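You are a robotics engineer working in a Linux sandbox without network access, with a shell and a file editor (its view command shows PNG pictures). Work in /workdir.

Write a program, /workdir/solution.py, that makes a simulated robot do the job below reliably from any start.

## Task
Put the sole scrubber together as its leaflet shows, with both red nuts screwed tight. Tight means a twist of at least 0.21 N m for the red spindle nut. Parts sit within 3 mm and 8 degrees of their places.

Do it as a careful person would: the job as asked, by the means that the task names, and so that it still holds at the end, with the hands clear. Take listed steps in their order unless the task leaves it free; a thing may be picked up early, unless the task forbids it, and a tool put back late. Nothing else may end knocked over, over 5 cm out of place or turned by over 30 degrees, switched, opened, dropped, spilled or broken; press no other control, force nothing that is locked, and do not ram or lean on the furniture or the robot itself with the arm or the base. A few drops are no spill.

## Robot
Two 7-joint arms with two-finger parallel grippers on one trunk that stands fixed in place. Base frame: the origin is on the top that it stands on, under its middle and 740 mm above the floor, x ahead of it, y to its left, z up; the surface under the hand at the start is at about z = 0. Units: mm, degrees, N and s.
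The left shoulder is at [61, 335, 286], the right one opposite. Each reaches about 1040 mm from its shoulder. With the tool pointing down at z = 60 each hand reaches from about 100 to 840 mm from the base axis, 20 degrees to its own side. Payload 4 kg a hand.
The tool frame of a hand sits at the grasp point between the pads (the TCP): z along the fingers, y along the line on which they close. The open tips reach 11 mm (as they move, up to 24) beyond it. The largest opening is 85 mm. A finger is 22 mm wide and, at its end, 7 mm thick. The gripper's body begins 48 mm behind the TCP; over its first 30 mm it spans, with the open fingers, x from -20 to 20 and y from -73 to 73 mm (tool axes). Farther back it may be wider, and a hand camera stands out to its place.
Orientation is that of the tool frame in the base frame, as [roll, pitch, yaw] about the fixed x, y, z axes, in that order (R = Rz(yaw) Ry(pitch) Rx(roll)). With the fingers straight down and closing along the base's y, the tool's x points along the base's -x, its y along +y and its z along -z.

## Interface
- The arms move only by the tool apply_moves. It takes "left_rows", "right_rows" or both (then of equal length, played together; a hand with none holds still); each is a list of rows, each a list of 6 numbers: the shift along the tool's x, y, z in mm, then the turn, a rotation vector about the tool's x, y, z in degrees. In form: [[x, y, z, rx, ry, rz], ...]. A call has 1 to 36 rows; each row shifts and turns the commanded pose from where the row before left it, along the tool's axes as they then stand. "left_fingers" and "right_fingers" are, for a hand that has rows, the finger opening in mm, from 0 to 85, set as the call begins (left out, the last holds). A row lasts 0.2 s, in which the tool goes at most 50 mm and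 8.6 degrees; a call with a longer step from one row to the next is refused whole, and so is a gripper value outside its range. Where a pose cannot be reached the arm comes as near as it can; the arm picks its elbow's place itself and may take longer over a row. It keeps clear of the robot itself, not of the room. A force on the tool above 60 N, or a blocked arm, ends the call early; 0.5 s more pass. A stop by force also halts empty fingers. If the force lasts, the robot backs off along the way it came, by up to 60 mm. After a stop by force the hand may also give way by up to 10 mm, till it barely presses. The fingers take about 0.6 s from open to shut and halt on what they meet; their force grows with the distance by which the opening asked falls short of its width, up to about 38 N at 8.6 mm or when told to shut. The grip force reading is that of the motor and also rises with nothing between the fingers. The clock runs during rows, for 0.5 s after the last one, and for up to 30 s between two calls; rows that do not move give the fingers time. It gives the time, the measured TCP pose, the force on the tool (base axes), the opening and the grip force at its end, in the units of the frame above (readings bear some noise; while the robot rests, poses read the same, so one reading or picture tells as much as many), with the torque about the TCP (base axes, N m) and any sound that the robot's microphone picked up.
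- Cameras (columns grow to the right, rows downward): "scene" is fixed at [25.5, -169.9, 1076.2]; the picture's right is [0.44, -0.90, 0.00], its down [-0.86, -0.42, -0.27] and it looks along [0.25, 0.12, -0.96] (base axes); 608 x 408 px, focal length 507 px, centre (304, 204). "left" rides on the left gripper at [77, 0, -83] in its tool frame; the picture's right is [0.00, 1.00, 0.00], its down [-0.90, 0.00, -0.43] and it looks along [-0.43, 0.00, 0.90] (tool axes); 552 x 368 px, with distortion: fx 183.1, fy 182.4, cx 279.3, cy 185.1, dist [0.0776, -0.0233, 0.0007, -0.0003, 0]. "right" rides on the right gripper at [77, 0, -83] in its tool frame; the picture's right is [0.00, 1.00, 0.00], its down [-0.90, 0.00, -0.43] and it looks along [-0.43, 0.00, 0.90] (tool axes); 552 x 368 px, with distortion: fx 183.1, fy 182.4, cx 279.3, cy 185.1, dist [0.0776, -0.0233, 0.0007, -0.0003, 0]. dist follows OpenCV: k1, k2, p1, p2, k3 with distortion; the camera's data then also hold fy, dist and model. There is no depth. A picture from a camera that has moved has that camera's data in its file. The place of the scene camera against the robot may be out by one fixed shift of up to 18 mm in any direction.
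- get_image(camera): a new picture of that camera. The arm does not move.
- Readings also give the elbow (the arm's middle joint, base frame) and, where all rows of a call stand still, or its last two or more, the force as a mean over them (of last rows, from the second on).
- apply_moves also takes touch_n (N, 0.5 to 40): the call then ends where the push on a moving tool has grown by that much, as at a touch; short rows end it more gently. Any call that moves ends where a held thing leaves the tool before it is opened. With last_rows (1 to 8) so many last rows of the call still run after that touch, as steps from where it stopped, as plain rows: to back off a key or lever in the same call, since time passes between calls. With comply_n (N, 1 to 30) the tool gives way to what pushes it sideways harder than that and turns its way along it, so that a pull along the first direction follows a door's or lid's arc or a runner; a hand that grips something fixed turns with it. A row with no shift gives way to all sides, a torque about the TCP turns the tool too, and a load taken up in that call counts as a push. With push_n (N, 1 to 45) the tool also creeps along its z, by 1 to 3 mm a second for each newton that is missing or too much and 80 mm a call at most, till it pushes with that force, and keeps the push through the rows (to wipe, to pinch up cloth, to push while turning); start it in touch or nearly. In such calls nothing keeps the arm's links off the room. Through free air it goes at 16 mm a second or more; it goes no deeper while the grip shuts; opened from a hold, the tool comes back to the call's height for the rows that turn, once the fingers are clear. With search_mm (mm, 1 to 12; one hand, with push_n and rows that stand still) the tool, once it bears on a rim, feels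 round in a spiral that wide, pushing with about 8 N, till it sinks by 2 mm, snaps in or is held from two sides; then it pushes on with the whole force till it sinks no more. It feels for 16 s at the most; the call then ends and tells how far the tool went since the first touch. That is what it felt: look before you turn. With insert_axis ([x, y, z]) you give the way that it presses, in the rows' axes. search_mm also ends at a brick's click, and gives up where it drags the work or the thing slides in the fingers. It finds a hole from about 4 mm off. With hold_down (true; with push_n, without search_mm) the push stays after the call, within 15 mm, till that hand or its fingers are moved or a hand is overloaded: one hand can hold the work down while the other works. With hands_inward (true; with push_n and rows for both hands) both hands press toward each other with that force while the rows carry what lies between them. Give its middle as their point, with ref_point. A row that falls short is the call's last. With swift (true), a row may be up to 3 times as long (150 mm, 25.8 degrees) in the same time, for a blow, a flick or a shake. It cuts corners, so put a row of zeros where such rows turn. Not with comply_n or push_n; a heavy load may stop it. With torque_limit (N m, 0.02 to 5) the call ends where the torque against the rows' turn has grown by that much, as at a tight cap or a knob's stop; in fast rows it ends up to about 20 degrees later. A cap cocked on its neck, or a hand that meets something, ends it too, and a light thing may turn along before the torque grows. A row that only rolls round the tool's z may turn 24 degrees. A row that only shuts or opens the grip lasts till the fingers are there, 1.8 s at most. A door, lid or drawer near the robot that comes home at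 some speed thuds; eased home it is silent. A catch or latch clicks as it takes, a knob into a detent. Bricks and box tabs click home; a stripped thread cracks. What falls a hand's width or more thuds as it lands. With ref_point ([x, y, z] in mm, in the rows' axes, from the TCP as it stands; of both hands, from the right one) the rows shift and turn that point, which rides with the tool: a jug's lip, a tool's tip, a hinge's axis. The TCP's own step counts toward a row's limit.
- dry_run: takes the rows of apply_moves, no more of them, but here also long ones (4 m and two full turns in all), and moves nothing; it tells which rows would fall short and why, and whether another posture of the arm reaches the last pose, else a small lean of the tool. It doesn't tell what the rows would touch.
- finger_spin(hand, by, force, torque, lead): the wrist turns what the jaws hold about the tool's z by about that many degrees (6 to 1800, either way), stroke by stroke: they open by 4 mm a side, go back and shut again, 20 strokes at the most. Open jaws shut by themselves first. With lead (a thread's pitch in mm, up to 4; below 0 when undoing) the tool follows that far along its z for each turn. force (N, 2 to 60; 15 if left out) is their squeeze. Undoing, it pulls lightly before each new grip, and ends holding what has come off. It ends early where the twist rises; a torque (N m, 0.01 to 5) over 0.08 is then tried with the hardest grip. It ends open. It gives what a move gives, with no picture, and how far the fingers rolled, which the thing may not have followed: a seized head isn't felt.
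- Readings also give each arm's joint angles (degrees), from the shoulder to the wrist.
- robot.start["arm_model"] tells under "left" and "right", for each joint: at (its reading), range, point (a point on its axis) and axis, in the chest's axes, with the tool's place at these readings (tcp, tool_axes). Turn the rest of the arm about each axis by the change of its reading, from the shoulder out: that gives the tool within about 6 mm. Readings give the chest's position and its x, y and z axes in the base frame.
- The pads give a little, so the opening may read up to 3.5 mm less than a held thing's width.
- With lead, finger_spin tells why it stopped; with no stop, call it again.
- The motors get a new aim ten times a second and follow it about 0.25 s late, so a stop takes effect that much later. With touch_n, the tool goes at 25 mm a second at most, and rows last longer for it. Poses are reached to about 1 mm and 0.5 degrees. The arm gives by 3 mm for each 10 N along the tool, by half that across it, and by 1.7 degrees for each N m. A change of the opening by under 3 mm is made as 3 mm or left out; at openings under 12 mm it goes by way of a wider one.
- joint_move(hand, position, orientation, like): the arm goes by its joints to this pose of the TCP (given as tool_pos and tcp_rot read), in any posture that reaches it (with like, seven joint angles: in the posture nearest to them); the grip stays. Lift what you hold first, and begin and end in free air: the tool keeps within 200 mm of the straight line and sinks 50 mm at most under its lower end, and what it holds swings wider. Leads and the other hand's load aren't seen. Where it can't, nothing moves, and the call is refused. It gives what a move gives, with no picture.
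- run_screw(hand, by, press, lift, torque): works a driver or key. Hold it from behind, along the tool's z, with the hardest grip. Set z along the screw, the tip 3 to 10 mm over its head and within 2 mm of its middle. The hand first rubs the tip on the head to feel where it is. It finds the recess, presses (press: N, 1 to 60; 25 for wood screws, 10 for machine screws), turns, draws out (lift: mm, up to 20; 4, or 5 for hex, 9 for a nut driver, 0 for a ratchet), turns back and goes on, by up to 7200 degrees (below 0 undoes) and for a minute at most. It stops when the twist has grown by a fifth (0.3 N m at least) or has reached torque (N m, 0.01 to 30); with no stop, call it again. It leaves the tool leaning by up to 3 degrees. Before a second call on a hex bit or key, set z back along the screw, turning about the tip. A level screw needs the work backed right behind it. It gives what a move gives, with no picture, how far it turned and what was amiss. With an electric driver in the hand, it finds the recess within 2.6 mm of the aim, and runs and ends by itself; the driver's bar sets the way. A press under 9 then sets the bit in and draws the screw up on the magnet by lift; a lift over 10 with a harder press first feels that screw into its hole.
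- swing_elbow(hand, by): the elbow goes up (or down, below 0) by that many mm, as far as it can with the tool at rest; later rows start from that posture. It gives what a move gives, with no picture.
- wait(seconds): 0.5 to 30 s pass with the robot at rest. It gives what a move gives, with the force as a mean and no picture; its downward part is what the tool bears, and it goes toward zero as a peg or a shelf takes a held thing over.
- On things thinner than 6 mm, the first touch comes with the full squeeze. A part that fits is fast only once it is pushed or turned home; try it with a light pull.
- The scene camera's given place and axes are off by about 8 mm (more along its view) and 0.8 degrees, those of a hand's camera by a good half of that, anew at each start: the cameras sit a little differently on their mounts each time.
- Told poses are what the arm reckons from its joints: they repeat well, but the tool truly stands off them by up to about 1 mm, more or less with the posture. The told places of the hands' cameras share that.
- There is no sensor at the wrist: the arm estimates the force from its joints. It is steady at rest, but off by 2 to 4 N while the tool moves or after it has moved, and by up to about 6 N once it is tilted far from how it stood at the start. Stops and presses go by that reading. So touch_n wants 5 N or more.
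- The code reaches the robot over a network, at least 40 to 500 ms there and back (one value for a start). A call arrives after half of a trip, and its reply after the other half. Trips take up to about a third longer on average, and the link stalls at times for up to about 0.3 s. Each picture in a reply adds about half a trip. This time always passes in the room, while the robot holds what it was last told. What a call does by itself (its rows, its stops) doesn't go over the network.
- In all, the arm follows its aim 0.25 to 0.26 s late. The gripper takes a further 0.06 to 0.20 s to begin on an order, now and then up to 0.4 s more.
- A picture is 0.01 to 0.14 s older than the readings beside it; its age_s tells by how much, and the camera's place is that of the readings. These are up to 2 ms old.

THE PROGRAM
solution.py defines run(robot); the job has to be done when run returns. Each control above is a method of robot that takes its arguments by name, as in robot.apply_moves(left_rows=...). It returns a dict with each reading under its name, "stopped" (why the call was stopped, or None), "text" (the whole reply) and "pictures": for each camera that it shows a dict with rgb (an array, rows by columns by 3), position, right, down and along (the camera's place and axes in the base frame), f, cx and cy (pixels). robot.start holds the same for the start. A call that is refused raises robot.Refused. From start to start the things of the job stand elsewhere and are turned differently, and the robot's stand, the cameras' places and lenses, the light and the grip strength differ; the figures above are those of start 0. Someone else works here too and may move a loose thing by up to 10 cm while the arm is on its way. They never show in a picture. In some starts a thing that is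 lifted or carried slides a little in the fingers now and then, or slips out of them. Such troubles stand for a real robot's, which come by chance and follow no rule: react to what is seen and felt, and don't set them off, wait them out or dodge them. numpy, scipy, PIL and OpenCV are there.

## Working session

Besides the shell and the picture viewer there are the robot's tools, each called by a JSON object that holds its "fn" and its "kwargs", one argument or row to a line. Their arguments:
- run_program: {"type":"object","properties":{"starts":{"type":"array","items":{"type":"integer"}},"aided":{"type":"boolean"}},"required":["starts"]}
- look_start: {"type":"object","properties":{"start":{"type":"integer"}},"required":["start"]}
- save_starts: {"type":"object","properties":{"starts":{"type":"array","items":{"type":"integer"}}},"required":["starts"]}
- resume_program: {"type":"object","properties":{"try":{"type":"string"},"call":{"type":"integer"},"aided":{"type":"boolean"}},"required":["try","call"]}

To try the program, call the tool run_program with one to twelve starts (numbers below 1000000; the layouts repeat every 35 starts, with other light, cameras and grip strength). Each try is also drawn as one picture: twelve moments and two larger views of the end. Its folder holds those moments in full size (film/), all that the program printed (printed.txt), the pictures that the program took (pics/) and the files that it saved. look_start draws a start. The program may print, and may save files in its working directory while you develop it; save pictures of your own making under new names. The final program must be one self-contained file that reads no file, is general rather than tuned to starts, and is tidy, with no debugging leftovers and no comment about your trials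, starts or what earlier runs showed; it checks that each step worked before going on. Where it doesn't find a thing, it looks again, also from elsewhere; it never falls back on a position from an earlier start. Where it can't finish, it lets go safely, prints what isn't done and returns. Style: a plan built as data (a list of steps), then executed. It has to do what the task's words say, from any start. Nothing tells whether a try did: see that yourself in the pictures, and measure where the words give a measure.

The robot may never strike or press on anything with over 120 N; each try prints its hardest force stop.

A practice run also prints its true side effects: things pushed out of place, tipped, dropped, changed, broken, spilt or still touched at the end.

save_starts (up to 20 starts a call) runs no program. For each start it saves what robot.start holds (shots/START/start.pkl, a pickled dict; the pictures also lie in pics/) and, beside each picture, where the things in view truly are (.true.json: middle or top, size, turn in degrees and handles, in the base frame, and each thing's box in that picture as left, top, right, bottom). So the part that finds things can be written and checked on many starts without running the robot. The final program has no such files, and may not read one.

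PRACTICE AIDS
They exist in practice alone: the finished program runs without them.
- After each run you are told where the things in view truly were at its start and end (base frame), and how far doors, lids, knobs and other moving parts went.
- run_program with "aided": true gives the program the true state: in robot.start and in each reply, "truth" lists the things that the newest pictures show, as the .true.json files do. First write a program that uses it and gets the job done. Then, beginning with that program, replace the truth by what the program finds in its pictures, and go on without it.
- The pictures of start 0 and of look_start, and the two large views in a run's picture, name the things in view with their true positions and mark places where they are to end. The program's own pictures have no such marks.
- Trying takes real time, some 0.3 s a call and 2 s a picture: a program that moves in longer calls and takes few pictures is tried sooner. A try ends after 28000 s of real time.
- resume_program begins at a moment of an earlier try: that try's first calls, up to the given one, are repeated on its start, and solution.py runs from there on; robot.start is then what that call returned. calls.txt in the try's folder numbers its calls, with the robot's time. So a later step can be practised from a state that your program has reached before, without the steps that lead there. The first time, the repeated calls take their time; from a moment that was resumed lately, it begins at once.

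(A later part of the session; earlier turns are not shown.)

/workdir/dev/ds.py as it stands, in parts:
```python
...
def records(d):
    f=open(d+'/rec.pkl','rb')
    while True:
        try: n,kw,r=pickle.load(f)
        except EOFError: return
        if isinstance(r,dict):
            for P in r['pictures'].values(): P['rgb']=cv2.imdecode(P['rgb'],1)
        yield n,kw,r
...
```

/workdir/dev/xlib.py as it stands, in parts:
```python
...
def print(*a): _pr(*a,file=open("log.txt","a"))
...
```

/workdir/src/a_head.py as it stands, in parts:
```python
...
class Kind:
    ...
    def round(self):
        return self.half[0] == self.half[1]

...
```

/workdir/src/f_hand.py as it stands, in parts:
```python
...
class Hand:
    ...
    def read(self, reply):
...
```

{"fn": "run_program", "kwargs": {
  "starts": [8,43,1,2,3,4,5,7,10,11,14,17],
  "aided": true
}}

```text
start 8: the program ran to its end; ended at 1238 s after 564 calls; force stops 0; side effects: none; picture: runs/033_start8/film.png
truly, at the start (base frame, mm): black brush ring middle [281.0, 151.0, 9.0], turned -160.0 degrees; blue brush ring middle [417.0, 260.0, 9.0], turned -51.0 degrees; white brush ring middle [142.0, 73.0, 9.0], turned -106.0 degrees; flange middle [194.0, -247.0, 5.0], turned 165.0 degrees; flange middle [205.0, -173.0, 5.0], turned 116.0 degrees; splash guard middle [424.0, 76.0, 31.0], turned 61.0 degrees; black brush ring middle [423.0, -408.0, 9.0], turned -23.0 degrees; blue brush ring middle [183.0, -350.0, 9.0], turned -55.0 degrees; white brush ring middle [527.0, -447.0, 9.0], turned -40.0 degrees; flange middle [276.0, -324.0, 5.0], turned 137.0 degrees; flange middle [85.0, -484.0, 5.0], turned -160.0 degrees; splash guard middle [306.0, -432.0, 31.0], turned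 -7.0 degrees; flat sole brush middle [199.0, -57.0, 16.0], turned -26.0 degrees; red spindle nut middle [311.0, 53.0, 7.0], turned -170.0 degrees; scrubber leaflet middle [582.0, -170.0, 133.0], turned -90.0 degrees; worn stud middle [362.0, 270.0, 133.0], turned -90.0 degrees
truly, at the end (base frame, mm): black brush ring middle [378.0, -250.0, 74.0], turned 90.0 degrees; blue brush ring middle [378.0, -90.0, 92.0], turned -90.0 degrees; white brush ring middle [378.0, -90.0, 110.0], turned -180.0 degrees; splash guard middle [377.0, -305.0, 81.0], turned 90.0 degrees; black brush ring middle [378.0, -90.0, 74.0], turned 0.0 degrees; blue brush ring middle [378.0, -250.0, 92.0], turned 1.0 degrees; white brush ring middle [378.0, -250.0, 110.0], turned 0.0 degrees; flange middle [378.0, -250.0, 123.0], turned 90.0 degrees; flange middle [378.0, -90.0, 124.0], turned -90.0 degrees; splash guard middle [378.0, -35.0, 81.0], turned 90.0 degrees; flat sole brush middle [379.0, -171.0, 66.0], turned 90.0 degrees; red spindle nut middle [378.0, -250.0, 135.0], turned 122.0 degrees; red spindle nut middle [79.0, -410.0, 7.0], turned 30.0 degrees
Stopped, as the arm can't go down there. Not done: [('mount', 'nut', 1), ('tighten', 'nut', 1)]

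start 43: the program ran to its end; ended at 1281 s after 550 calls; force stops 0; side effects: none; picture: runs/033_start43/film.png
truly, at the start (base frame, mm): black brush ring middle [281.0, 151.0, 9.0], turned -160.0 degrees; blue brush ring middle [417.0, 260.0, 9.0], turned -51.0 degrees; white brush ring middle [142.0, 73.0, 9.0], turned -106.0 degrees; flange middle [194.0, -247.0, 5.0], turned 165.0 degrees; flange middle [205.0, -173.0, 5.0], turned 116.0 degrees; splash guard middle [424.0, 76.0, 31.0], turned 61.0 degrees; black brush ring middle [423.0, -408.0, 9.0], turned -23.0 degrees; blue brush ring middle [183.0, -350.0, 9.0], turned -55.0 degrees; white brush ring middle [527.0, -447.0, 9.0], turned -40.0 degrees; flange middle [276.0, -324.0, 5.0], turned 137.0 degrees; flange middle [85.0, -484.0, 5.0], turned -160.0 degrees; splash guard middle [306.0, -432.0, 31.0], turned -7.0 degrees; flat sole brush middle [199.0, -57.0, 16.0], turned -26.0 degrees; red spindle nut middle [311.0, 53.0, 7.0], turned -170.0 degrees; scrubber leaflet middle [582.0, -170.0, 133.0], turned -90.0 degrees; worn stud middle [362.0, 270.0, 133.0], turned -90.0 degrees
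truly, at the end (base frame, mm): black brush ring middle [378.0, -250.0, 74.0], turned 90.0 degrees; blue brush ring middle [378.0, -90.0, 92.0], turned -90.0 degrees; white brush ring middle [378.0, -90.0, 110.0], turned -180.0 degrees; splash guard middle [378.0, -305.0, 81.0], turned 90.0 degrees; black brush ring middle [378.0, -90.0, 74.0], turned 2.0 degrees; blue brush ring middle [378.0, -251.0, 92.0], turned 0.0 degrees; white brush ring middle [378.0, -250.0, 110.0], turned -1.0 degrees; flange middle [378.0, -251.0, 123.0], turned 90.0 degrees; flange middle [378.0, -90.0, 124.0], turned -90.0 degrees; splash guard middle [379.0, -35.0, 81.0], turned 90.0 degrees; flat sole brush middle [379.0, -170.0, 66.0], turned 90.0 degrees; red spindle nut middle [378.0, -250.0, 135.0], turned 113.0 degrees; red spindle nut middle [79.0, -410.0, 7.0], turned 30.0 degrees
Stopped, as the arm can't go down there. Not done: [('mount', 'nut', 1), ('tighten', 'nut', 1)]

start 1: the program ran to its end; ended at 1468 s after 665 calls; force stops 0; side effects: none; picture: runs/033_start1/film.png
truly, at the start (base frame, mm): black brush ring middle [411.0, 341.0, 9.0], turned -156.0 degrees; blue brush ring middle [520.0, 284.0, 9.0], turned -128.0 degrees; white brush ring middle [274.0, 167.0, 9.0], turned 42.0 degrees; flange middle [273.0, -83.0, 5.0], turned -71.0 degrees; splash guard middle [394.0, 219.0, 31.0], turned -46.0 degrees; black brush ring middle [597.0, -358.0, 9.0], turned -10.0 degrees; blue brush ring middle [357.0, -282.0, 9.0], turned -172.0 degrees; white brush ring middle [402.0, -403.0, 9.0], turned 93.0 degrees; flange middle [174.0, -130.0, 5.0], turned -111.0 degrees; flange middle [215.0, -14.0, 5.0], turned 107.0 degrees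; splash guard middle [204.0, -239.0, 31.0], turned -101.0 degrees; flat sole brush middle [455.0, -278.0, 16.0], turned 152.0 degrees; red spindle nut middle [322.0, 247.0, 7.0], turned 178.0 degrees; red spindle nut middle [312.0, -358.0, 7.0], turned 71.0 degrees; scrubber leaflet middle [627.0, -25.0, 133.0], turned -89.0 degrees; worn stud middle [412.0, 420.0, 133.0], turned -90.0 degrees
truly, at the end (base frame, mm): black brush ring middle [428.0, 60.0, 74.0], turned -91.0 degrees; blue brush ring middle [428.0, -100.0, 92.0], turned 90.0 degrees; white brush ring middle [428.0, -100.0, 110.0], turned 0.0 degrees; flange middle [428.0, -100.0, 123.0], turned 89.0 degrees; splash guard middle [429.0, -155.0, 81.0], turned -90.0 degrees; black brush ring middle [428.0, -100.0, 74.0], turned 90.0 degrees; blue brush ring middle [428.0, 60.0, 92.0], turned 180.0 degrees; white brush ring middle [428.0, 60.0, 110.0], turned 180.0 degrees; flange middle [428.0, 60.0, 123.0], turned 90.0 degrees; splash guard middle [428.0, 115.0, 81.0], turned -90.0 degrees; flat sole brush middle [428.0, -20.0, 66.0], turned -90.0 degrees; red spindle nut middle [428.0, -100.0, 135.0], turned 108.0 degrees; red spindle nut middle [428.0, 60.0, 135.0], turned 98.0 degrees
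The sole scrubber is put together and both nuts are tight.

start 2: the program ran to its end; ended at 1468 s after 647 calls; force stops 0; side effects: none; picture: runs/033_start2/film.png
truly, at the start (base frame, mm): black brush ring middle [117.0, 142.0, 9.0], turned 104.0 degrees; blue brush ring middle [326.0, 242.0, 9.0], turned -3.0 degrees; white brush ring middle [434.0, 320.0, 9.0], turned 105.0 degrees; flange middle [216.0, 59.0, 5.0], turned -108.0 degrees; flange middle [92.0, 47.0, 5.0], turned 37.0 degrees; splash guard middle [290.0, 368.0, 31.0], turned -2.0 degrees; black brush ring middle [413.0, -267.0, 9.0], turned 55.0 degrees; blue brush ring middle [356.0, -163.0, 9.0], turned 13.0 degrees; white brush ring middle [222.0, -188.0, 9.0], turned 164.0 degrees; flange middle [435.0, -166.0, 5.0], turned 92.0 degrees; flange middle [256.0, -325.0, 5.0], turned -77.0 degrees; splash guard middle [141.0, -61.0, 31.0], turned 140.0 degrees; flat sole brush middle [247.0, -96.0, 16.0], turned 77.0 degrees; red spindle nut middle [188.0, 144.0, 7.0], turned 41.0 degrees; red spindle nut middle [562.0, -257.0, 7.0], turned -156.0 degrees; scrubber leaflet middle [570.0, 28.0, 133.0], turned -91.0 degrees
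truly, at the end (base frame, mm): black brush ring middle [378.0, 110.0, 74.0], turned 90.0 degrees; blue brush ring middle [378.0, -50.0, 92.0], turned 0.0 degrees; white brush ring middle [378.0, 110.0, 110.0], turned 90.0 degrees; flange middle [378.0, -50.0, 123.0], turned 90.0 degrees; splash guard middle [377.0, 165.0, 81.0], turned -90.0 degrees; black brush ring middle [378.0, -50.0, 74.0], turned 89.0 degrees; blue brush ring middle [378.0, 110.0, 92.0], turned 90.0 degrees; white brush ring middle [378.0, -51.0, 110.0], turned 180.0 degrees; flange middle [378.0, 109.0, 123.0], turned 0.0 degrees; splash guard middle [378.0, -105.0, 81.0], turned -90.0 degrees; flat sole brush middle [379.0, 30.0, 66.0], turned 90.0 degrees; red spindle nut middle [378.0, -50.0, 135.0], turned -27.0 degrees; red spindle nut middle [378.0, 110.0, 135.0], turned -74.0 degrees
The sole scrubber is put together and both nuts are tight.

start 3: the program ran to its end; ended at 611 s after 251 calls; force stops 0; side effects: none; picture: runs/033_start3/film.png
truly, at the start (base frame, mm): black brush ring middle [193.0, 122.0, 9.0], turned -175.0 degrees; blue brush ring middle [472.0, 205.0, 9.0], turned -176.0 degrees; white brush ring middle [475.0, 307.0, 9.0], turned 134.0 degrees; flange middle [272.0, -4.0, 5.0], turned -62.0 degrees; flange middle [383.0, 267.0, 5.0], turned -169.0 degrees; splash guard middle [271.0, 289.0, 31.0], turned 160.0 degrees; black brush ring middle [193.0, -370.0, 9.0], turned -159.0 degrees; blue brush ring middle [420.0, -365.0, 9.0], turned 15.0 degrees; white brush ring middle [244.0, -119.0, 9.0], turned 113.0 degrees; flange middle [174.0, -282.0, 5.0], turned 68.0 degrees; flange middle [485.0, -230.0, 5.0], turned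 86.0 degrees; splash guard middle [269.0, -224.0, 31.0], turned 80.0 degrees; flat sole brush middle [177.0, 12.0, 16.0], turned 25.0 degrees; red spindle nut middle [310.0, 143.0, 7.0], turned 49.0 degrees; red spindle nut middle [395.0, -291.0, 7.0], turned -98.0 degrees; scrubber leaflet middle [623.0, -36.0, 133.0], turned -90.0 degrees
truly, at the end (base frame, mm): black brush ring middle [428.0, -100.0, 74.0], turned 180.0 degrees; blue brush ring middle [472.0, 205.0, 9.0], turned -176.0 degrees; white brush ring middle [475.0, 307.0, 9.0], turned 134.0 degrees; flange middle [400.0, 246.0, 5.0], turned -170.0 degrees; splash guard middle [271.0, 289.0, 31.0], turned 160.0 degrees; black brush ring middle [110.0, -401.0, 9.0], turned -165.0 degrees; blue brush ring middle [420.0, -365.0, 9.0], turned 15.0 degrees; white brush ring middle [244.0, -119.0, 9.0], turned 113.0 degrees; flange middle [174.0, -282.0, 5.0], turned 68.0 degrees; flange middle [428.0, 59.0, 61.0], turned 0.0 degrees; splash guard middle [269.0, -224.0, 31.0], turned 80.0 degrees; flat sole brush middle [429.0, -21.0, 66.0], turned -90.0 degrees; red spindle nut middle [310.0, 143.0, 7.0], turned 49.0 degrees; red spindle nut middle [395.0, -291.0, 7.0], turned -98.0 degrees
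Stopped, as no black ring was found within reach. Not done: [('mount', 'black ring', 1), ('mount', 'blue ring', -1), ('mount', 'blue ring', 1), ('mount', 'white ring', -1), ('mount', 'white ring', 1), ('mount', 'flange', -1), ('mount', 'flange', 1), ('mount', 'guard', -1), ('mount', 'guard', 1), ('mount', 'nut', -1), ('tighten', 'nut', -1), ('mount', 'nut', 1), ('tighten', 'nut', 1)]

start 4: the program ran to its end; ended at 1456 s after 673 calls; force stops 0; side effects: none; picture: runs/033_start4/film.png
truly, at the start (base frame, mm): black brush ring middle [135.0, 185.0, 9.0], turned 12.0 degrees; blue brush ring middle [456.0, 372.0, 9.0], turned 5.0 degrees; white brush ring middle [244.0, 78.0, 9.0], turned 165.0 degrees; flange middle [308.0, 277.0, 5.0], turned -149.0 degrees; flange middle [507.0, 249.0, 5.0], turned -102.0 degrees; splash guard middle [113.0, 14.0, 31.0], turned -82.0 degrees; black brush ring middle [538.0, -295.0, 9.0], turned 47.0 degrees; blue brush ring middle [295.0, -215.0, 9.0], turned 122.0 degrees; white brush ring middle [479.0, -401.0, 9.0], turned -27.0 degrees; flange middle [305.0, -358.0, 5.0], turned -25.0 degrees; flange middle [171.0, -213.0, 5.0], turned 42.0 degrees; splash guard middle [299.0, -107.0, 31.0], turned 106.0 degrees; flat sole brush middle [209.0, -91.0, 16.0], turned 2.0 degrees; red spindle nut middle [164.0, 60.0, 7.0], turned -179.0 degrees; red spindle nut middle [181.0, -326.0, 7.0], turned -130.0 degrees; scrubber leaflet middle [631.0, -2.0, 133.0], turned -90.0 degrees
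truly, at the end (base frame, mm): black brush ring middle [428.0, 60.0, 74.0], turned -1.0 degrees; blue brush ring middle [428.0, 60.0, 92.0], turned -90.0 degrees; white brush ring middle [428.0, 59.0, 110.0], turned 180.0 degrees; flange middle [428.0, -101.0, 123.0], turned 180.0 degrees; splash guard middle [429.0, 115.0, 81.0], turned -90.0 degrees; black brush ring middle [428.0, -100.0, 74.0], turned 90.0 degrees; blue brush ring middle [428.0, -100.0, 92.0], turned 179.0 degrees; white brush ring middle [428.0, -100.0, 110.0], turned 1.0 degrees; flange middle [428.0, 60.0, 123.0], turned -179.0 degrees; splash guard middle [428.0, -156.0, 81.0], turned 90.0 degrees; flat sole brush middle [427.0, -21.0, 66.0], turned 90.0 degrees; red spindle nut middle [428.0, -100.0, 135.0], turned 107.0 degrees; red spindle nut middle [428.0, 60.0, 135.0], turned 155.0 degrees
The sole scrubber is put together and both nuts are tight.

start 5: the program ran to its end; ended at 1326 s after 644 calls; force stops 0; side effects: none; picture: runs/033_start5/film.png
truly, at the start (base frame, mm): black brush ring middle [182.0, 241.0, 9.0], turned -170.0 degrees; blue brush ring middle [484.0, 227.0, 9.0], turned -71.0 degrees; white brush ring middle [596.0, 267.0, 9.0], turned 70.0 degrees; flange middle [297.0, 103.0, 5.0], turned -16.0 degrees; flange middle [203.0, 149.0, 5.0], turned 117.0 degrees; splash guard middle [356.0, 211.0, 31.0], turned 108.0 degrees; black brush ring middle [424.0, -215.0, 9.0], turned 10.0 degrees; blue brush ring middle [508.0, -404.0, 9.0], turned 42.0 degrees; white brush ring middle [335.0, -290.0, 9.0], turned 76.0 degrees; flange middle [226.0, -175.0, 5.0], turned -141.0 degrees; flange middle [438.0, -310.0, 5.0], turned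 -155.0 degrees; splash guard middle [146.0, -182.0, 31.0], turned 180.0 degrees; flat sole brush middle [245.0, -46.0, 16.0], turned -95.0 degrees; red spindle nut middle [281.0, 271.0, 7.0], turned -44.0 degrees; red spindle nut middle [406.0, -417.0, 7.0], turned 176.0 degrees; worn stud middle [360.0, 420.0, 133.0], turned -90.0 degrees
truly, at the end (base frame, mm): black brush ring middle [428.0, 60.0, 74.0], turned 180.0 degrees; blue brush ring middle [428.0, 60.0, 92.0], turned -91.0 degrees; white brush ring middle [428.0, 60.0, 110.0], turned -89.0 degrees; flange middle [428.0, -100.0, 123.0], turned 90.0 degrees; splash guard middle [428.0, -155.0, 81.0], turned 90.0 degrees; black brush ring middle [428.0, -100.0, 74.0], turned 0.0 degrees; blue brush ring middle [428.0, -100.0, 92.0], turned 89.0 degrees; white brush ring middle [428.0, -100.0, 110.0], turned 89.0 degrees; flange middle [428.0, 60.0, 123.0], turned -91.0 degrees; splash guard middle [428.0, 115.0, 81.0], turned -90.0 degrees; flat sole brush middle [428.0, -21.0, 66.0], turned -90.0 degrees; red spindle nut middle [428.0, -100.0, 135.0], turned -112.0 degrees; red spindle nut middle [428.0, 60.0, 135.0], turned -14.0 degrees
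The sole scrubber is put together and both nuts are tight.

start 7: the program ran to its end; ended at 1305 s after 628 calls; force stops 0; side effects: none; picture: runs/033_start7/film.png
truly, at the start (base frame, mm): black brush ring middle [567.0, 179.0, 9.0], turned -83.0 degrees; blue brush ring middle [359.0, 210.0, 9.0], turned -108.0 degrees; white brush ring middle [450.0, 164.0, 9.0], turned -82.0 degrees; flange middle [464.0, 290.0, 5.0], turned 86.0 degrees; flange middle [237.0, 182.0, 5.0], turned 101.0 degrees; splash guard middle [356.0, 83.0, 31.0], turned 139.0 degrees; black brush ring middle [535.0, -417.0, 9.0], turned 43.0 degrees; blue brush ring middle [213.0, -306.0, 9.0], turned 0.0 degrees; white brush ring middle [253.0, -54.0, 9.0], turned 8.0 degrees; flange middle [188.0, -214.0, 5.0], turned 39.0 degrees; flange middle [150.0, -139.0, 5.0], turned -170.0 degrees; splash guard middle [348.0, -375.0, 31.0], turned 8.0 degrees; flat sole brush middle [211.0, 59.0, 16.0], turned 78.0 degrees; red spindle nut middle [175.0, 154.0, 7.0], turned -30.0 degrees; red spindle nut middle [276.0, -448.0, 7.0], turned -50.0 degrees; worn stud middle [412.0, 320.0, 133.0], turned -90.0 degrees
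truly, at the end (base frame, mm): black brush ring middle [428.0, -40.0, 74.0], turned 180.0 degrees; blue brush ring middle [428.0, -40.0, 92.0], turned -90.0 degrees; white brush ring middle [428.0, -40.0, 110.0], turned -90.0 degrees; flange middle [428.0, -40.0, 123.0], turned 90.0 degrees; flange middle [428.0, -200.0, 123.0], turned 90.0 degrees; splash guard middle [428.0, -255.0, 81.0], turned 90.0 degrees; black brush ring middle [428.0, -200.0, 74.0], turned 91.0 degrees; blue brush ring middle [428.0, -200.0, 92.0], turned 1.0 degrees; white brush ring middle [428.0, -200.0, 110.0], turned 0.0 degrees; splash guard middle [429.0, 15.0, 81.0], turned 90.0 degrees; flat sole brush middle [428.0, -120.0, 66.0], turned 90.0 degrees; red spindle nut middle [428.0, -200.0, 135.0], turned -124.0 degrees; red spindle nut middle [428.0, -40.0, 135.0], turned -22.0 degrees
The sole scrubber is put together and both nuts are tight.

start 10: the program ran to its end; ended at 1250 s after 654 calls; force stops 0; side effects: none; picture: runs/033_start10/film.png
truly, at the start (base frame, mm): black brush ring middle [159.0, 289.0, 9.0], turned -149.0 degrees; blue brush ring middle [386.0, 194.0, 9.0], turned 97.0 degrees; white brush ring middle [447.0, 297.0, 9.0], turned 62.0 degrees; flange middle [274.0, 13.0, 5.0], turned -59.0 degrees; flange middle [178.0, 70.0, 5.0], turned 61.0 degrees; splash guard middle [625.0, 269.0, 31.0], turned -96.0 degrees; black brush ring middle [623.0, -275.0, 9.0], turned 53.0 degrees; blue brush ring middle [419.0, -247.0, 9.0], turned 130.0 degrees; white brush ring middle [587.0, -431.0, 9.0], turned -124.0 degrees; flange middle [300.0, -195.0, 5.0], turned -115.0 degrees; flange middle [237.0, -333.0, 5.0], turned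 158.0 degrees; splash guard middle [423.0, -369.0, 31.0], turned 7.0 degrees; flat sole brush middle [188.0, -217.0, 16.0], turned 63.0 degrees; red spindle nut middle [300.0, 138.0, 7.0], turned 169.0 degrees; red spindle nut middle [232.0, -72.0, 7.0], turned -117.0 degrees; scrubber leaflet middle [627.0, 3.0, 133.0], turned -93.0 degrees
truly, at the end (base frame, mm): black brush ring middle [428.0, 60.0, 74.0], turned -91.0 degrees; blue brush ring middle [428.0, -100.0, 92.0], turned 89.0 degrees; white brush ring middle [428.0, -100.0, 110.0], turned 0.0 degrees; flange middle [428.0, -100.0, 123.0], turned -1.0 degrees; splash guard middle [429.0, 115.0, 81.0], turned -90.0 degrees; black brush ring middle [428.0, -100.0, 74.0], turned 179.0 degrees; blue brush ring middle [428.0, 60.0, 92.0], turned 180.0 degrees; white brush ring middle [428.0, 60.0, 110.0], turned -89.0 degrees; flange middle [428.0, 60.0, 123.0], turned 180.0 degrees; splash guard middle [427.0, -155.0, 81.0], turned 90.0 degrees; flat sole brush middle [429.0, -21.0, 66.0], turned 90.0 degrees; red spindle nut middle [428.0, -100.0, 135.0], turned 124.0 degrees; red spindle nut middle [428.0, 60.0, 135.0], turned -129.0 degrees
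The sole scrubber is put together and both nuts are tight.

start 11: the program ran to its end; ended at 2071 s after 987 calls; force stops 0; side effects: none; picture: runs/033_start11/film.png
truly, at the start (base frame, mm): black brush ring middle [180.0, 190.0, 9.0], turned -99.0 degrees; blue brush ring middle [572.0, 261.0, 9.0], turned 61.0 degrees; white brush ring middle [301.0, 280.0, 9.0], turned 105.0 degrees; flange middle [219.0, 49.0, 5.0], turned -36.0 degrees; flange middle [291.0, 128.0, 5.0], turned 20.0 degrees; splash guard middle [377.0, 204.0, 31.0], turned 23.0 degrees; black brush ring middle [151.0, -65.0, 9.0], turned -177.0 degrees; blue brush ring middle [439.0, -405.0, 9.0], turned -8.0 degrees; white brush ring middle [217.0, -249.0, 9.0], turned 106.0 degrees; flange middle [475.0, -221.0, 5.0], turned 170.0 degrees; flange middle [410.0, -292.0, 5.0], turned -166.0 degrees; splash guard middle [315.0, -256.0, 31.0], turned -28.0 degrees; flat sole brush middle [297.0, -31.0, 16.0], turned -92.0 degrees; red spindle nut middle [441.0, 364.0, 7.0], turned -65.0 degrees; red spindle nut middle [291.0, -118.0, 7.0], turned 64.0 degrees; worn stud middle [412.0, 420.0, 133.0], turned -90.0 degrees
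truly, at the end (base frame, mm): black brush ring middle [428.0, -100.0, 74.0], turned -179.0 degrees; blue brush ring middle [428.0, -100.0, 92.0], turned 91.0 degrees; white brush ring middle [428.0, -100.0, 110.0], turned 91.0 degrees; flange middle [428.0, -100.0, 124.0], turned 0.0 degrees; splash guard middle [377.0, 204.0, 31.0], turned 23.0 degrees; black brush ring middle [428.0, 60.0, 74.0], turned 180.0 degrees; blue brush ring middle [428.0, 60.0, 92.0], turned 90.0 degrees; white brush ring middle [428.0, 59.0, 110.0], turned -180.0 degrees; flange middle [428.0, -100.0, 61.0], turned -179.0 degrees; flange middle [240.0, 81.0, 5.0], turned 1.0 degrees; splash guard middle [315.0, -256.0, 31.0], turned -28.0 degrees; flat sole brush middle [429.0, -19.0, 66.0], turned -90.0 degrees; red spindle nut middle [441.0, 364.0, 7.0], turned -65.0 degrees; red spindle nut middle [291.0, -118.0, 7.0], turned 64.0 degrees
Stopped, as the part does not go into its seat. Not done: [('mount', 'flange', -1), ('mount', 'flange', 1), ('mount', 'guard', -1), ('mount', 'guard', 1), ('mount', 'nut', -1), ('tighten', 'nut', -1), ('mount', 'nut', 1), ('tighten', 'nut', 1)]

start 14: the program ran to its end; ended at 1386 s after 639 calls; force stops 0; side effects: none; picture: runs/033_start14/film.png
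truly, at the start (base frame, mm): black brush ring middle [274.0, -55.0, 9.0], turned 91.0 degrees; blue brush ring middle [466.0, 212.0, 9.0], turned -60.0 degrees; white brush ring middle [410.0, 298.0, 9.0], turned 170.0 degrees; flange middle [162.0, 170.0, 5.0], turned -154.0 degrees; flange middle [186.0, 265.0, 5.0], turned 133.0 degrees; splash guard middle [348.0, 174.0, 31.0], turned -153.0 degrees; black brush ring middle [391.0, -401.0, 9.0], turned -125.0 degrees; blue brush ring middle [442.0, -302.0, 9.0], turned -1.0 degrees; white brush ring middle [290.0, -141.0, 9.0], turned -83.0 degrees; flange middle [169.0, -23.0, 5.0], turned -111.0 degrees; flange middle [217.0, -374.0, 5.0], turned -4.0 degrees; splash guard middle [323.0, -233.0, 31.0], turned -171.0 degrees; flat sole brush middle [140.0, -149.0, 16.0], turned -153.0 degrees; red spindle nut middle [263.0, 32.0, 7.0], turned -40.0 degrees; red spindle nut middle [191.0, -240.0, 7.0], turned -54.0 degrees; scrubber leaflet middle [634.0, 1.0, 133.0], turned -90.0 degrees
truly, at the end (base frame, mm): black brush ring middle [428.0, -100.0, 74.0], turned 87.0 degrees; blue brush ring middle [428.0, 60.0, 92.0], turned -89.0 degrees; white brush ring middle [428.0, 59.0, 110.0], turned 180.0 degrees; flange middle [428.0, -100.0, 123.0], turned 90.0 degrees; splash guard middle [428.0, -155.0, 81.0], turned -90.0 degrees; black brush ring middle [428.0, 60.0, 74.0], turned -90.0 degrees; blue brush ring middle [428.0, -100.0, 92.0], turned 0.0 degrees; white brush ring middle [428.0, -100.0, 110.0], turned -89.0 degrees; flange middle [428.0, 59.0, 123.0], turned -1.0 degrees; splash guard middle [428.0, 115.0, 81.0], turned -90.0 degrees; flat sole brush middle [428.0, -20.0, 66.0], turned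 -90.0 degrees; red spindle nut middle [428.0, 60.0, 135.0], turned -76.0 degrees; red spindle nut middle [428.0, -100.0, 135.0], turned -61.0 degrees
The sole scrubber is put together and both nuts are tight.

start 17: the program ran to its end; ended at 1433 s after 709 calls; force stops 0; side effects: none; picture: runs/033_start17/film.png
truly, at the start (base frame, mm): black brush ring middle [282.0, 141.0, 9.0], turned 102.0 degrees; blue brush ring middle [410.0, 156.0, 9.0], turned 101.0 degrees; white brush ring middle [327.0, 276.0, 9.0], turned -17.0 degrees; flange middle [220.0, 245.0, 5.0], turned 146.0 degrees; flange middle [191.0, 82.0, 5.0], turned -139.0 degrees; splash guard middle [579.0, 198.0, 31.0], turned 43.0 degrees; black brush ring middle [540.0, -362.0, 9.0], turned 109.0 degrees; blue brush ring middle [376.0, -377.0, 9.0], turned 49.0 degrees; white brush ring middle [268.0, -302.0, 9.0], turned -140.0 degrees; flange middle [265.0, -455.0, 5.0], turned 131.0 degrees; flange middle [384.0, -277.0, 5.0], turned -143.0 degrees; splash guard middle [134.0, -237.0, 31.0], turned 119.0 degrees; flat sole brush middle [224.0, -133.0, 16.0], turned -5.0 degrees; red spindle nut middle [160.0, -45.0, 7.0], turned 99.0 degrees; red spindle nut middle [49.0, -218.0, 7.0], turned -162.0 degrees; scrubber leaflet middle [582.0, -70.0, 133.0], turned -90.0 degrees
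truly, at the end (base frame, mm): black brush ring middle [378.0, 10.0, 74.0], turned 89.0 degrees; blue brush ring middle [378.0, -150.0, 92.0], turned 91.0 degrees; white brush ring middle [378.0, 10.0, 110.0], turned -90.0 degrees; splash guard middle [378.0, 65.0, 81.0], turned -90.0 degrees; black brush ring middle [378.0, -150.0, 74.0], turned -180.0 degrees; blue brush ring middle [378.0, 9.0, 92.0], turned 0.0 degrees; white brush ring middle [378.0, -150.0, 110.0], turned -91.0 degrees; flange middle [378.0, 10.0, 123.0], turned -90.0 degrees; flange middle [378.0, -150.0, 123.0], turned 179.0 degrees; splash guard middle [378.0, -205.0, 81.0], turned 90.0 degrees; flat sole brush middle [379.0, -70.0, 66.0], turned 90.0 degrees; red spindle nut middle [378.0, -150.0, 135.0], turned 87.0 degrees; red spindle nut middle [378.0, 10.0, 135.0], turned -141.0 degrees
The sole scrubber is put together and both nuts are tight.
```

```bash
cd /workdir; sed -n '/mount nut 1/,$p' runs/033_start8/log.txt | cut -c1-160 | grep -v "^==" | head -40; echo ------; tail -n 32 runs/033_start3/log.txt | cut -c1-200 | uniq -c | head -24
```

```text
pick right [  81. -410.    0.] yaw 135 lean -40 spare 16.0 gap 5.2
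  slant [ 50.   0. 150.]
!! #527 t=1185.5 SETBACK in travel: the arm can't go down there
pick right [  81. -410.    0.] yaw 135 lean -40 spare 16.0 gap 5.2
  slant [ 50.   0. 150.]
!! #530 t=1189.2 SETBACK in travel: the arm can't go down there
pick right [  81. -410.    0.] yaw 135 lean -40 spare 8.0 gap 5.3
  slant [ 50.   0. 150.]
!! #533 t=1193.0 SETBACK in travel: the arm can't go down there
pick right [  81. -410.    0.] yaw 135 lean -40 spare 16.0 gap 5.2
  slant [ 50.   0. 150.]
!! #536 t=1196.8 SETBACK in travel: the arm can't go down there
pick right [  81. -410.    0.] yaw 135 lean -40 spare 8.0 gap 5.3
  slant [ 50.   0. 150.]
!! #539 t=1200.6 SETBACK in travel: the arm can't go down there
pick right [  81. -410.    0.] yaw 135 lean -40 spare 16.0 gap 5.2
  slant [ 50.   0. 150.]
!! #542 t=1204.5 SETBACK in travel: the arm can't go down there
pick right [  81. -410.    0.] yaw 140 lean -40 spare 8.0 gap 3.7
  slant [ 50.   0. 150.]
!! #545 t=1208.5 SETBACK in travel: the arm can't go down there
pick right [  81. -410.    0.] yaw 135 lean -40 spare 8.0 gap 5.3
  slant [ 50.   0. 150.]
!! #548 t=1212.3 SETBACK in travel: the arm can't go down there
pick right [  81. -410.    0.] yaw 140 lean -40 spare 16.0 gap 3.2
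  slant [ 50.   0. 150.]
!! #551 t=1216.2 SETBACK in travel: the arm can't go down there
pick right [  81. -410.    0.] yaw 155 lean -40 spare 8.0 gap 0.0
  slant [ 35.36 -35.36 150.  ]
!! #554 t=1220.4 SETBACK in travel: the arm can't go down there
pick right [  81. -410.    0.] yaw 135 lean -40 spare 16.0 gap 5.2
  slant [ 50.   0. 150.]
!! #557 t=1224.8 SETBACK in travel: the arm can't go down there
pick right [  81. -410.    0.] yaw 135 lean -40 spare 8.0 gap 5.3
  slant [ 50.   0. 150.]
!! #560 t=1228.5 SETBACK in travel: the arm can't go down there
------
      1 == #219 t=554.7 mount black ring 1
      1 pick right [ 109. -401.    0.] yaw 175 lean -40 spare 16.0 gap -4.1
      1   slant [ 35.36  35.36 150.  ]
      1 !! #222 t=558.4 SETBACK in travel: the arm can't go down there
      1 == #222 t=558.4 mount black ring 1
      1 pick right [ 109. -401.    0.] yaw 175 lean -40 spare 8.0 gap -3.5
      1   slant [ 35.36  35.36 150.  ]
      1 !! #225 t=562.0 SETBACK in travel: the arm can't go down there
      1 == #225 t=562.0 mount black ring 1
      1 pick right [ 109. -401.    0.] yaw 175 lean -40 spare 16.0 gap -4.1
      1   slant [ 35.36  35.36 150.  ]
      1 !! #228 t=565.6 SETBACK in travel: the arm can't go down there
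      1 == #228 t=565.6 mount black ring 1
      1 pick right [ 109. -401.    0.] yaw 175 lean -40 spare 8.0 gap -3.5
      1   slant [ 35.36  35.36 150.  ]
      1 !! #231 t=569.5 SETBACK in travel: the arm can't go down there
      1 == #231 t=569.5 mount black ring 1
      1 pick right [ 109. -401.    0.] yaw 175 lean -40 spare 16.0 gap -4.1
      1   slant [ 35.36  35.36 150.  ]
      1 !! #234 t=573.2 SETBACK in travel: the arm can't go down there
      1 == #234 t=573.2 mount black ring 1
      1 pick right [ 109. -401.    0.] yaw 175 lean -40 spare 8.0 gap -3.5
      1   slant [ 35.36  35.36 150.  ]
      1 !! #237 t=576.8 SETBACK in travel: the arm can't go down there
```

```bash
cd /workdir && grep -n "" runs/033_start11/log.txt | cut -c1-210 | head -90
```

```text
1:survey {'right': (array([428.09, -20.16,   0.  ]), np.float64(-0.03)), 'left': (array([428.6 , -19.23,   0.  ]), np.float64(-0.04))} missing [] solids 7
2:== #61 t=108.4 mount flange -1
3:pick right [ 475. -221.    0.] yaw 245 lean 0 spare 16.0 gap 14.4
4:  route 2
5:  route 2
6:  held #77 [ 474.78 -221.71] -10.7 w 39.6 in tool [-0.92 -0.   25.2 ] truth ([475.0, -221.0, 5.0], 170.0, 0)
7:  in: calls 4 foot 75.1 seat [ 428.05 -100.16   56.  ] 0 truth ([428.0, -100.0, 61.0], -180.0, 0)
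8:== #88 t=182.4 mount flange 1
9:pick right [219.  50.   0.] yaw 245 lean 0 spare 16.0 gap 27.9
10:  held #99 [218.77  48.65] -35.0 w 39.2 in tool [-0.01  0.   24.8 ] truth ([219.0, 49.0, 5.0], -36.0, 0)
11:  in: calls 6 foot 77.2 seat [428.13  59.84  56.  ] -90 truth ([428.0, 60.0, 61.0], -89.0, 0)
12:== #112 t=232.6 mount brush 0
13:pick right [295. -32.   0.] yaw 178 lean 0 spare 16.0 gap 34.5
14:  held #122 [295.04 -30.96] -1.8 w 44.8 in tool [-0.17  0.   37.6 ] truth ([297.0, -31.0, 16.0], -92.0, 0)
15:  slant [-17.68  17.68 150.  ]
16:  in: calls 9 foot 49.7 seat [428.09 -20.16  50.  ] 0 truth ([429.0, -20.0, 66.0], -90.0, 0)
17:== #138 t=285.8 mount black ring -1
18:pick right [180. 190.   0.] yaw 255 lean 0 spare 16.0 gap 46.1
19:  held #149 [180.83 189.6 ] -9.6 w 54.4 in tool [-0.21  0.   24.3 ] truth ([181.0, 190.0, 9.0], -99.0, 0)
20:  in: calls 4 foot 75.0 seat [ 428.05 -100.16   65.  ] -90 truth ([428.0, -100.0, 74.0], -180.0, 0)
21:== #160 t=331.2 mount black ring 1
22:pick left [151. -65.   0.] yaw 105 lean 0 spare 16.0 gap 44.5
23:  held #176 [152.13 -63.89] 3.3 w 54.0 in tool [-0.17  0.   23.5 ] truth ([152.0, -65.0, 9.0], -177.0, 0)
24:  in: calls 4 foot 74.6 seat [428.67  60.77  65.  ] 0 truth ([428.0, 60.0, 74.0], 180.0, 0)
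25:== #187 t=390.3 mount blue ring -1
26:pick left [572. 262.   0.] yaw 120 lean 0 spare 16.0 gap 14.4
27:  held #198 [571.72 262.28] -29.7 w 54.4 in tool [ 0.07  0.   23.8 ] truth ([572.0, 261.0, 9.0], 61.0, 0)
28:  slant [-25.   0. 150.]
29:  in: calls 4 foot 82.8 seat [428.54 -99.23  83.  ] 0 truth ([428.0, -100.0, 92.0], 90.0, 0)
30:== #209 t=436.1 mount blue ring 1
31:pick right [ 438. -405.    0.] yaw 165 lean 0 spare 16.0 gap 14.2
32:  slant [  0.  25. 150.]
33:  route 2
34:  held #224 [ 438.28 -404.98] -7.9 w 54.4 in tool [-0.04  0.   24.1 ] truth ([439.0, -405.0, 9.0], -8.0, 0)
35:  slant [  0.  25. 150.]
36:  in: calls 4 foot 82.8 seat [428.13  59.84  83.  ] 90 truth ([428.0, 60.0, 92.0], 90.0, 0)
37:== #235 t=494.0 mount white ring -1
38:pick right [301. 281.   0.] yaw 265 lean 0 spare 16.0 gap 14.5
39:  held #246 [301.01 279.87] 14.8 w 54.8 in tool [ 0.07  0.   23.6 ] truth ([301.0, 280.0, 9.0], 105.0, 0)
40:  in: calls 4 foot 101.1 seat [ 428.05 -100.16  101.  ] 0 truth ([428.0, -100.0, 110.0], 91.0, 0)
41:== #257 t=536.6 mount white ring 1
42:pick left [ 217. -249.    0.] yaw 105 lean 0 spare 16.0 gap 28.6
43:  held #273 [ 218.08 -247.83] 16.3 w 54.8 in tool [-0.33  0.   24.  ] truth ([217.0, -248.0, 9.0], 106.0, 0)
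44:  in: calls 4 foot 100.9 seat [428.67  60.77 101.  ] 90 truth ([428.0, 59.0, 110.0], -180.0, 0)
45:== #284 t=590.0 mount flange -1
46:pick right [291. 129.   0.] yaw 235 lean 0 spare 16.0 gap 14.5
47:  held #299 [290.78 127.54] 20.0 w 39.2 in tool [-0.42  0.   25.3 ] truth ([291.0, 128.0, 5.0], 20.0, 0)
48:#330 t=669.4 apply_moves STOP stopped in row 5 (right hand): the held thing left the tool; the commanded pose is now the measured one []
49:!! #330 t=669.4 SETBACK in insert: the flange has slipped out of the fingers
50:!! #331 t=670.7 SETBACK in mount: the tool did not arrive: stopped in row 1 (right hand): the force on the tool changed by as much as was asked; the commanded pose now lies on the row's line, as far along as
51:== #331 t=670.7 mount flange -1
52:#331 search flange [ 428.05 -100.16  119.  ]
53:#331 look_round [ 428.05 -100.16  119.  ]
54:#342 look_round [500.   0.   0.]
55:#352 look_round [ 500. -300.    0.]
56:#362 look_round [230.   0.   0.]
57:#372 look_round [ 230. -300.    0.]
58:#382 look_round [500. 300.   0.]
59:  route 2
60:#396 look_round [230. 300.   0.]
61:#406  found None truth None
62:pick right [ 410. -291.    0.] yaw 185 lean 0 spare 16.0 gap 43.7
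63:  held #420 [ 409.96 -292.34] 13.7 w 39.6 in tool [-0.55  0.   25.6 ] truth ([410.0, -292.0, 5.0], -166.0, 0)
64:#424 t=983.2 joint_move STOP stopped (right hand): the held thing left the tool; the commanded pose is now the measured one []
65:!! #424 t=983.2 SETBACK in travel: the flange has slipped out of the fingers
66:== #424 t=983.2 mount flange -1
67:#424 search flange [ 410.23 -293.91  175.41]
68:#424 look_round [ 410.23 -293.91  175.41]
69:#435 look_round [ 500. -300.    0.]
70:#445 look_round [ 230. -300.    0.]
71:#455 look_round [500.   0.   0.]
72:#466 look_round [483.39 -74.84  50.13]
73:#476  found (array([483.36, -74.82,  54.14]), array([0., 0., 1.]), array([0.99, 0.16, 0.  ])) truth ([483.0, -75.0, 55.0], -82.0, 180)
74:pick right [483. -75.  50.] yaw 330 lean 10 spare 16.0 gap -2.6
75:  slant [ 25.   0. 150.]
76:  held #486 [483.27 -74.83] 7.8 w 39.6 in tool [-3.56  0.   25.44] truth ([483.0, -75.0, 55.0], -82.0, 180)
77:  slant [ 25.   0. 150.]
78:#489 set_down
79:pick right [240.  80.   0.] yaw 245 lean 0 spare 16.0 gap 43.7
80:  held #510 [239.63  79.37] -149.3 w 39.2 in tool [ 0.34  0.   25.4 ] truth ([240.0, 80.0, 5.0], 120.0, 180)
81:!! #542 t=1304.4 SETBACK in insert: the part does not go into its seat
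82:#543 set_down
83:#546 t=1314.4 apply_moves STOP stopped in row 5 (right hand): the held thing left the tool; the commanded pose is now the measured one []
84:!! #546 t=1314.4 SETBACK in set_down: the flange has slipped out of the fingers
85:== #549 t=1320.7 mount flange -1
86:#549 search flange [239.77  79.73 175.4 ]
87:#549 look_round [239.77  79.73 175.4 ]
88:#559  found (array([239.33,  76.31,   4.5 ]), array([0., 0., 1.]), array([0.87, 0.5 , 0.  ])) truth ([239.0, 76.0, 5.0], 120.0, 180)
89:pick right [239.  76.   0.] yaw 355 lean 0 spare 16.0 gap 43.7
90:  held #570 [239.61  76.11] 30.1 w 39.2 in tool [-0.36  0.   25.1 ] truth ([239.0, 76.0, 5.0], 120.0, 180)
```

```bash
cd /workdir && python dev/calls.py 033_start11 297 332 flange | cut -c1-230 | sed 's/stopped in row/S/; s/(right hand): the force on the tool changed by as muc\?h\?//; s/ r \[[^]]*\]//'
```

```text
297 t=619.4 apply r 11 {'touch_n': 8} p [290.9 128.2  25.6] w 56.4 g 0.0 F [-0.1  0.2  1. ]   [([291.0, 128.0, 5.0], 20.0, 0)]
298 t=621.1 apply r 1 {'right_fingers': 0.0} p [291.  128.   25.3] w 39.2 g 43.4 F [-0.2  0.1  1. ]   [([291.0, 128.0, 5.0], 20.0, 0)]
299 image right [([291.0, 128.0, 5.0], 20.0, 0)]
300 t=622.5 apply r 1 {'touch_n': 20} p [290.7 128.5  35.5] w 39.2 g 43.7 F [-0.2  0.7  0.9]   [([291.0, 128.0, 15.0], 20.0, 0)]
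301 t=624.1 apply r 1 {'touch_n': 20} p [290.4 128.3  60.4] w 39.2 g 43.6 F [0.2 0.4 0.1]   [([291.0, 128.0, 40.0], 20.0, 0)]
302 t=629.3 apply r 4 {'touch_n': 20} p [290.3 127.9 175.4] w 39.2 g 43.7 F [1.  0.3 0. ]   [([290.0, 128.0, 155.0], 20.0, 0)]
303 t=631.5 joint r   p [428.5 -99.4 205.4] w 39.2 g 43.9 F [ 0.1 -0.4  1.5] q [32. 23.  0. 97.  0. 60.  3.]  [([428.0, -100.0, 185.0], 0.0, 0)]
304 dry_run every row is in reach
305 t=633.3 apply r 1 {'touch_n': 12} p [428.4 -99.9 180.1] w 39.2 g 43.7 F [-0.9 -0.5  1.1]   [([428.0, -100.0, 156.0], 2.0, 1)]
306 t=634.1 apply r 1 {'touch_n': 15} p [ 428.5 -100.   183.1] w 39.2 g 43.8 F [-1.  -0.1  0.5]   [([428.0, -100.0, 159.0], 2.0, 1)]
307 t=638.8 apply r 21 {'touch_n': 6} p [428.4 -99.6 148. ] w 39.2 g 43.0 F [0.  0.4 3. ]  S 20  [([428.0, -100.0, 124.0], 2.0, 0)]
308 t=639.6 apply r 1 {'touch_n': 15} p [ 428.7 -100.1  151.1] w 39.2 g 43.6 F [-1.3  1.   1.8]   [([429.0, -100.0, 127.0], 2.0, 1)]
309 t=641.3 apply r 5 {'touch_n': 6} p [428.4 -99.8 147.8] w 39.2 g 43.3 F [-2.1  1.2  1.8]  S 5  [([428.0, -100.0, 124.0], 2.0, 0)]
310 t=642.1 apply r 1 {'touch_n': 15} p [427.3 -99.7 150.7] w 39.2 g 43.5 F [0.3 0.9 0.3]   [([427.0, -100.0, 127.0], 2.0, 0)]
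311 t=643.6 apply r 5 {'touch_n': 6} p [427.9 -99.5 147.8] w 39.2 g 43.1 F [-0.3  0.4  1.6]  S 4  [([428.0, -100.0, 124.0], 2.0, 0)]
312 t=644.4 apply r 1 {'touch_n': 15} p [428.6 -99.  151.1] w 39.2 g 43.1 F [-0.5 -0.5  1.5]   [([429.0, -99.0, 127.0], 2.0, 0)]
313 t=645.8 apply r 5 {'touch_n': 6} p [428.1 -99.6 147.7] w 39.2 g 43.3 F [-0.6 -0.4  2.1]  S 4  [([428.0, -100.0, 124.0], 2.0, 0)]
314 t=646.6 apply r 1 {'touch_n': 15} p [ 428.  -100.5  150.7] w 39.2 g 43.7 F [-0.7  0.5  0.7]   [([428.0, -101.0, 127.0], 2.0, 0)]
315 t=648.2 apply r 5 {'touch_n': 6} p [428.1 -99.9 147.8] w 39.2 g 43.2 F [-0.2  1.   1.7]  S 5  [([428.0, -100.0, 124.0], 2.0, 0)]
316 t=649.2 apply r 2 {'touch_n': 15} p [ 428. -100.  149.] w 39.2 g 42.7 F [-0.7  1.5 -3.1]   [([428.0, -100.0, 125.0], 7.0, 0)]
317 t=650.7 apply r 5 {'touch_n': 6} p [ 428. -100.  149.] w 39.2 g 42.7 F [-0.6 -0.2  1. ]  S 4  [([428.0, -100.0, 125.0], 7.0, 0)]
318 t=651.9 apply r 3 {'touch_n': 15} p [ 428.1 -100.2  152.5] w 39.2 g 42.8 F [0.3 0.  0.8]   [([428.0, -100.0, 128.0], -4.0, 0)]
319 t=653.7 apply r 6 {'touch_n': 6} p [428.  -99.9 147.9] w 39.2 g 43.1 F [-0.3 -0.6  1.2]  S 6  [([428.0, -100.0, 124.0], -4.0, 0)]
320 t=654.7 apply r 2 {'touch_n': 15} p [428.3 -99.3 149.9] w 39.2 g 43.1 F [-2.7 -1.9 -0.3]   [([428.0, -100.0, 126.0], 2.0, 0)]
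321 t=656.2 apply r 5 {'touch_n': 6} p [428.4 -99.6 147.7] w 39.2 g 42.8 F [-3.1 -1.1  1.1]  S 4  [([428.0, -100.0, 124.0], 2.0, 0)]
322 t=657.0 apply r 1 {'touch_n': 15} p [428.1 -98.9 151.3] w 39.2 g 43.6 F [ 0.5 -2.4  1. ]   [([428.0, -99.0, 127.0], 2.0, 0)]
323 t=658.6 apply r 5 {'touch_n': 6} p [427.6 -99.9 147.6] w 39.2 g 43.3 F [ 0.1 -2.5  1.4]  S 5  [([428.0, -100.0, 124.0], 2.0, 0)]
324 t=660.2 apply r 1 {'touch_n': 15} p [ 427.2 -100.8  150.8] w 39.2 g 42.5 F [0.2 1.1 1.5]   [([427.0, -101.0, 127.0], 2.0, 0)]
325 t=661.8 apply r 5 {'touch_n': 6} p [ 427.6 -100.3  147.9] w 39.2 g 43.5 F [-0.1  2.4  1.9]  S 5  [([428.0, -100.0, 124.0], 2.0, 0)]
326 t=662.7 apply r 1 {'touch_n': 15} p [ 428.2 -100.4  150.2] w 39.2 g 43.4 F [-0.6  4.6  0.9]   [([428.0, -100.0, 126.0], 2.0, 0)]
327 t=664.2 apply r 5 {'touch_n': 6} p [ 428.2 -100.6  147.9] w 39.2 g 43.3 F [-1.9  2.4  2.9]  S 5  [([428.0, -100.0, 124.0], 2.0, 0)]
328 t=665.4 apply r 3 {'touch_n': 15} p [ 427.4 -100.7  148.3] w 39.6 g 44.0 F [-0.6  2.4 -3.6]   [([428.0, -100.0, 124.0], 9.0, 0)]
329 t=666.9 apply r 5 {'touch_n': 6} p [ 427.3 -100.7  148.2] w 39.6 g 43.9 F [-0.5  1.1  1.7]  S 4  [([428.0, -100.0, 124.0], 9.0, 0)]
330 t=669.4 apply r 5 {'touch_n': 15} p [428.3 -99.7 152.3] w 7.6 g 43.8 F [0.8 0.8 0.6]  S 5 (right hand): the held thing left the tool; the comma [([428.0, -100.0, 123.0], -4.0, 0)]
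331 t=670.7 apply r 2 {'touch_n': 20} p [428.2 -99.8 152.3] w 7.6 g 43.3 F [1.4 0.1 0.3]  S 1  [([428.0, -100.0, 123.0], -4.0, 0)]
332 t=673.0 apply r 1 {'right_fingers': 85.0} p [428.3 -99.  152.2] w 84.8 g 0.0 F [ 1.3 -0.4  0.9]   [([428.0, -100.0, 124.0], -4.0, 0)]
```

```bash
cd /workdir && cat > /tmp/t3.py <<'EOF'
exec(open('/workdir/dev/ds.py').read())
for run in ('033_start3','033_start8'):
    seen=set()
    for i,(n,kw,r) in enumerate(records('/workdir/runs/'+run)):
        if n=='dry_run' and 'fall short' in r['text'] and r['text'] not in seen:
            seen.add(r['text']); 
            if len(seen)<4: print(run,i,np.array(kw.get('right_rows',kw.get('left_rows'))).round()[:,:3].tolist(),r['text'][:700])
EOF
python /tmp/t3.py
```

```text
033_start3 216 [[48.0, -0.0, 57.0], [-9.0, 38.0, 40.0], [32.0, 0.0, 38.0]] right hand would fall short: row 2, 3 (row 2: the arm would meet the robot's body; short by 29.0 mm and 0.0 degrees; no clear posture reaches the last pose from here; it does with the tool turned by [7.0, -11.0, -7.0] degrees about the base axes)
033_start3 219 [[48.0, -0.0, 57.0], [-9.0, 38.0, 40.0], [32.0, 0.0, 38.0]] right hand would fall short: row 2, 3 (row 2: the arm would meet the robot's body; short by 31.0 mm and 0.0 degrees; another posture of the arm reaches the last pose)
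033_start3 247 [[-57.0, 0.0, 48.0], [-4.0, 9.0, 34.0], [-38.0, 0.0, 32.0]] left hand would fall short: row 2, 3 (row 2: the arm would meet the robot's body; short by 29.0 mm and 0.0 degrees; no clear posture reaches the last pose from here)
033_start8 527 [[48.0, 0.0, 57.0], [-11.0, 35.0, 42.0], [32.0, 0.0, 38.0]] right hand would fall short: row 2, 3 (row 2: the arm would meet the robot's body; short by 4.0 mm and 0.0 degrees; another posture of the arm reaches the last pose)
033_start8 533 [[48.0, 0.0, 57.0], [-11.0, 35.0, 42.0], [32.0, 0.0, 38.0]] right hand would fall short: row 3 (row 3: the arm would meet the robot's body; short by 24.0 mm and 0.0 degrees; another posture of the arm reaches the last pose)
033_start8 545 [[48.0, -0.0, 57.0], [-13.0, 32.0, 44.0], [32.0, 0.0, 38.0]] right hand would fall short: row 2, 3 (row 2: the arm would meet the robot's body; short by 6.0 mm and 0.0 degrees; another posture of the arm reaches the last pose)
```

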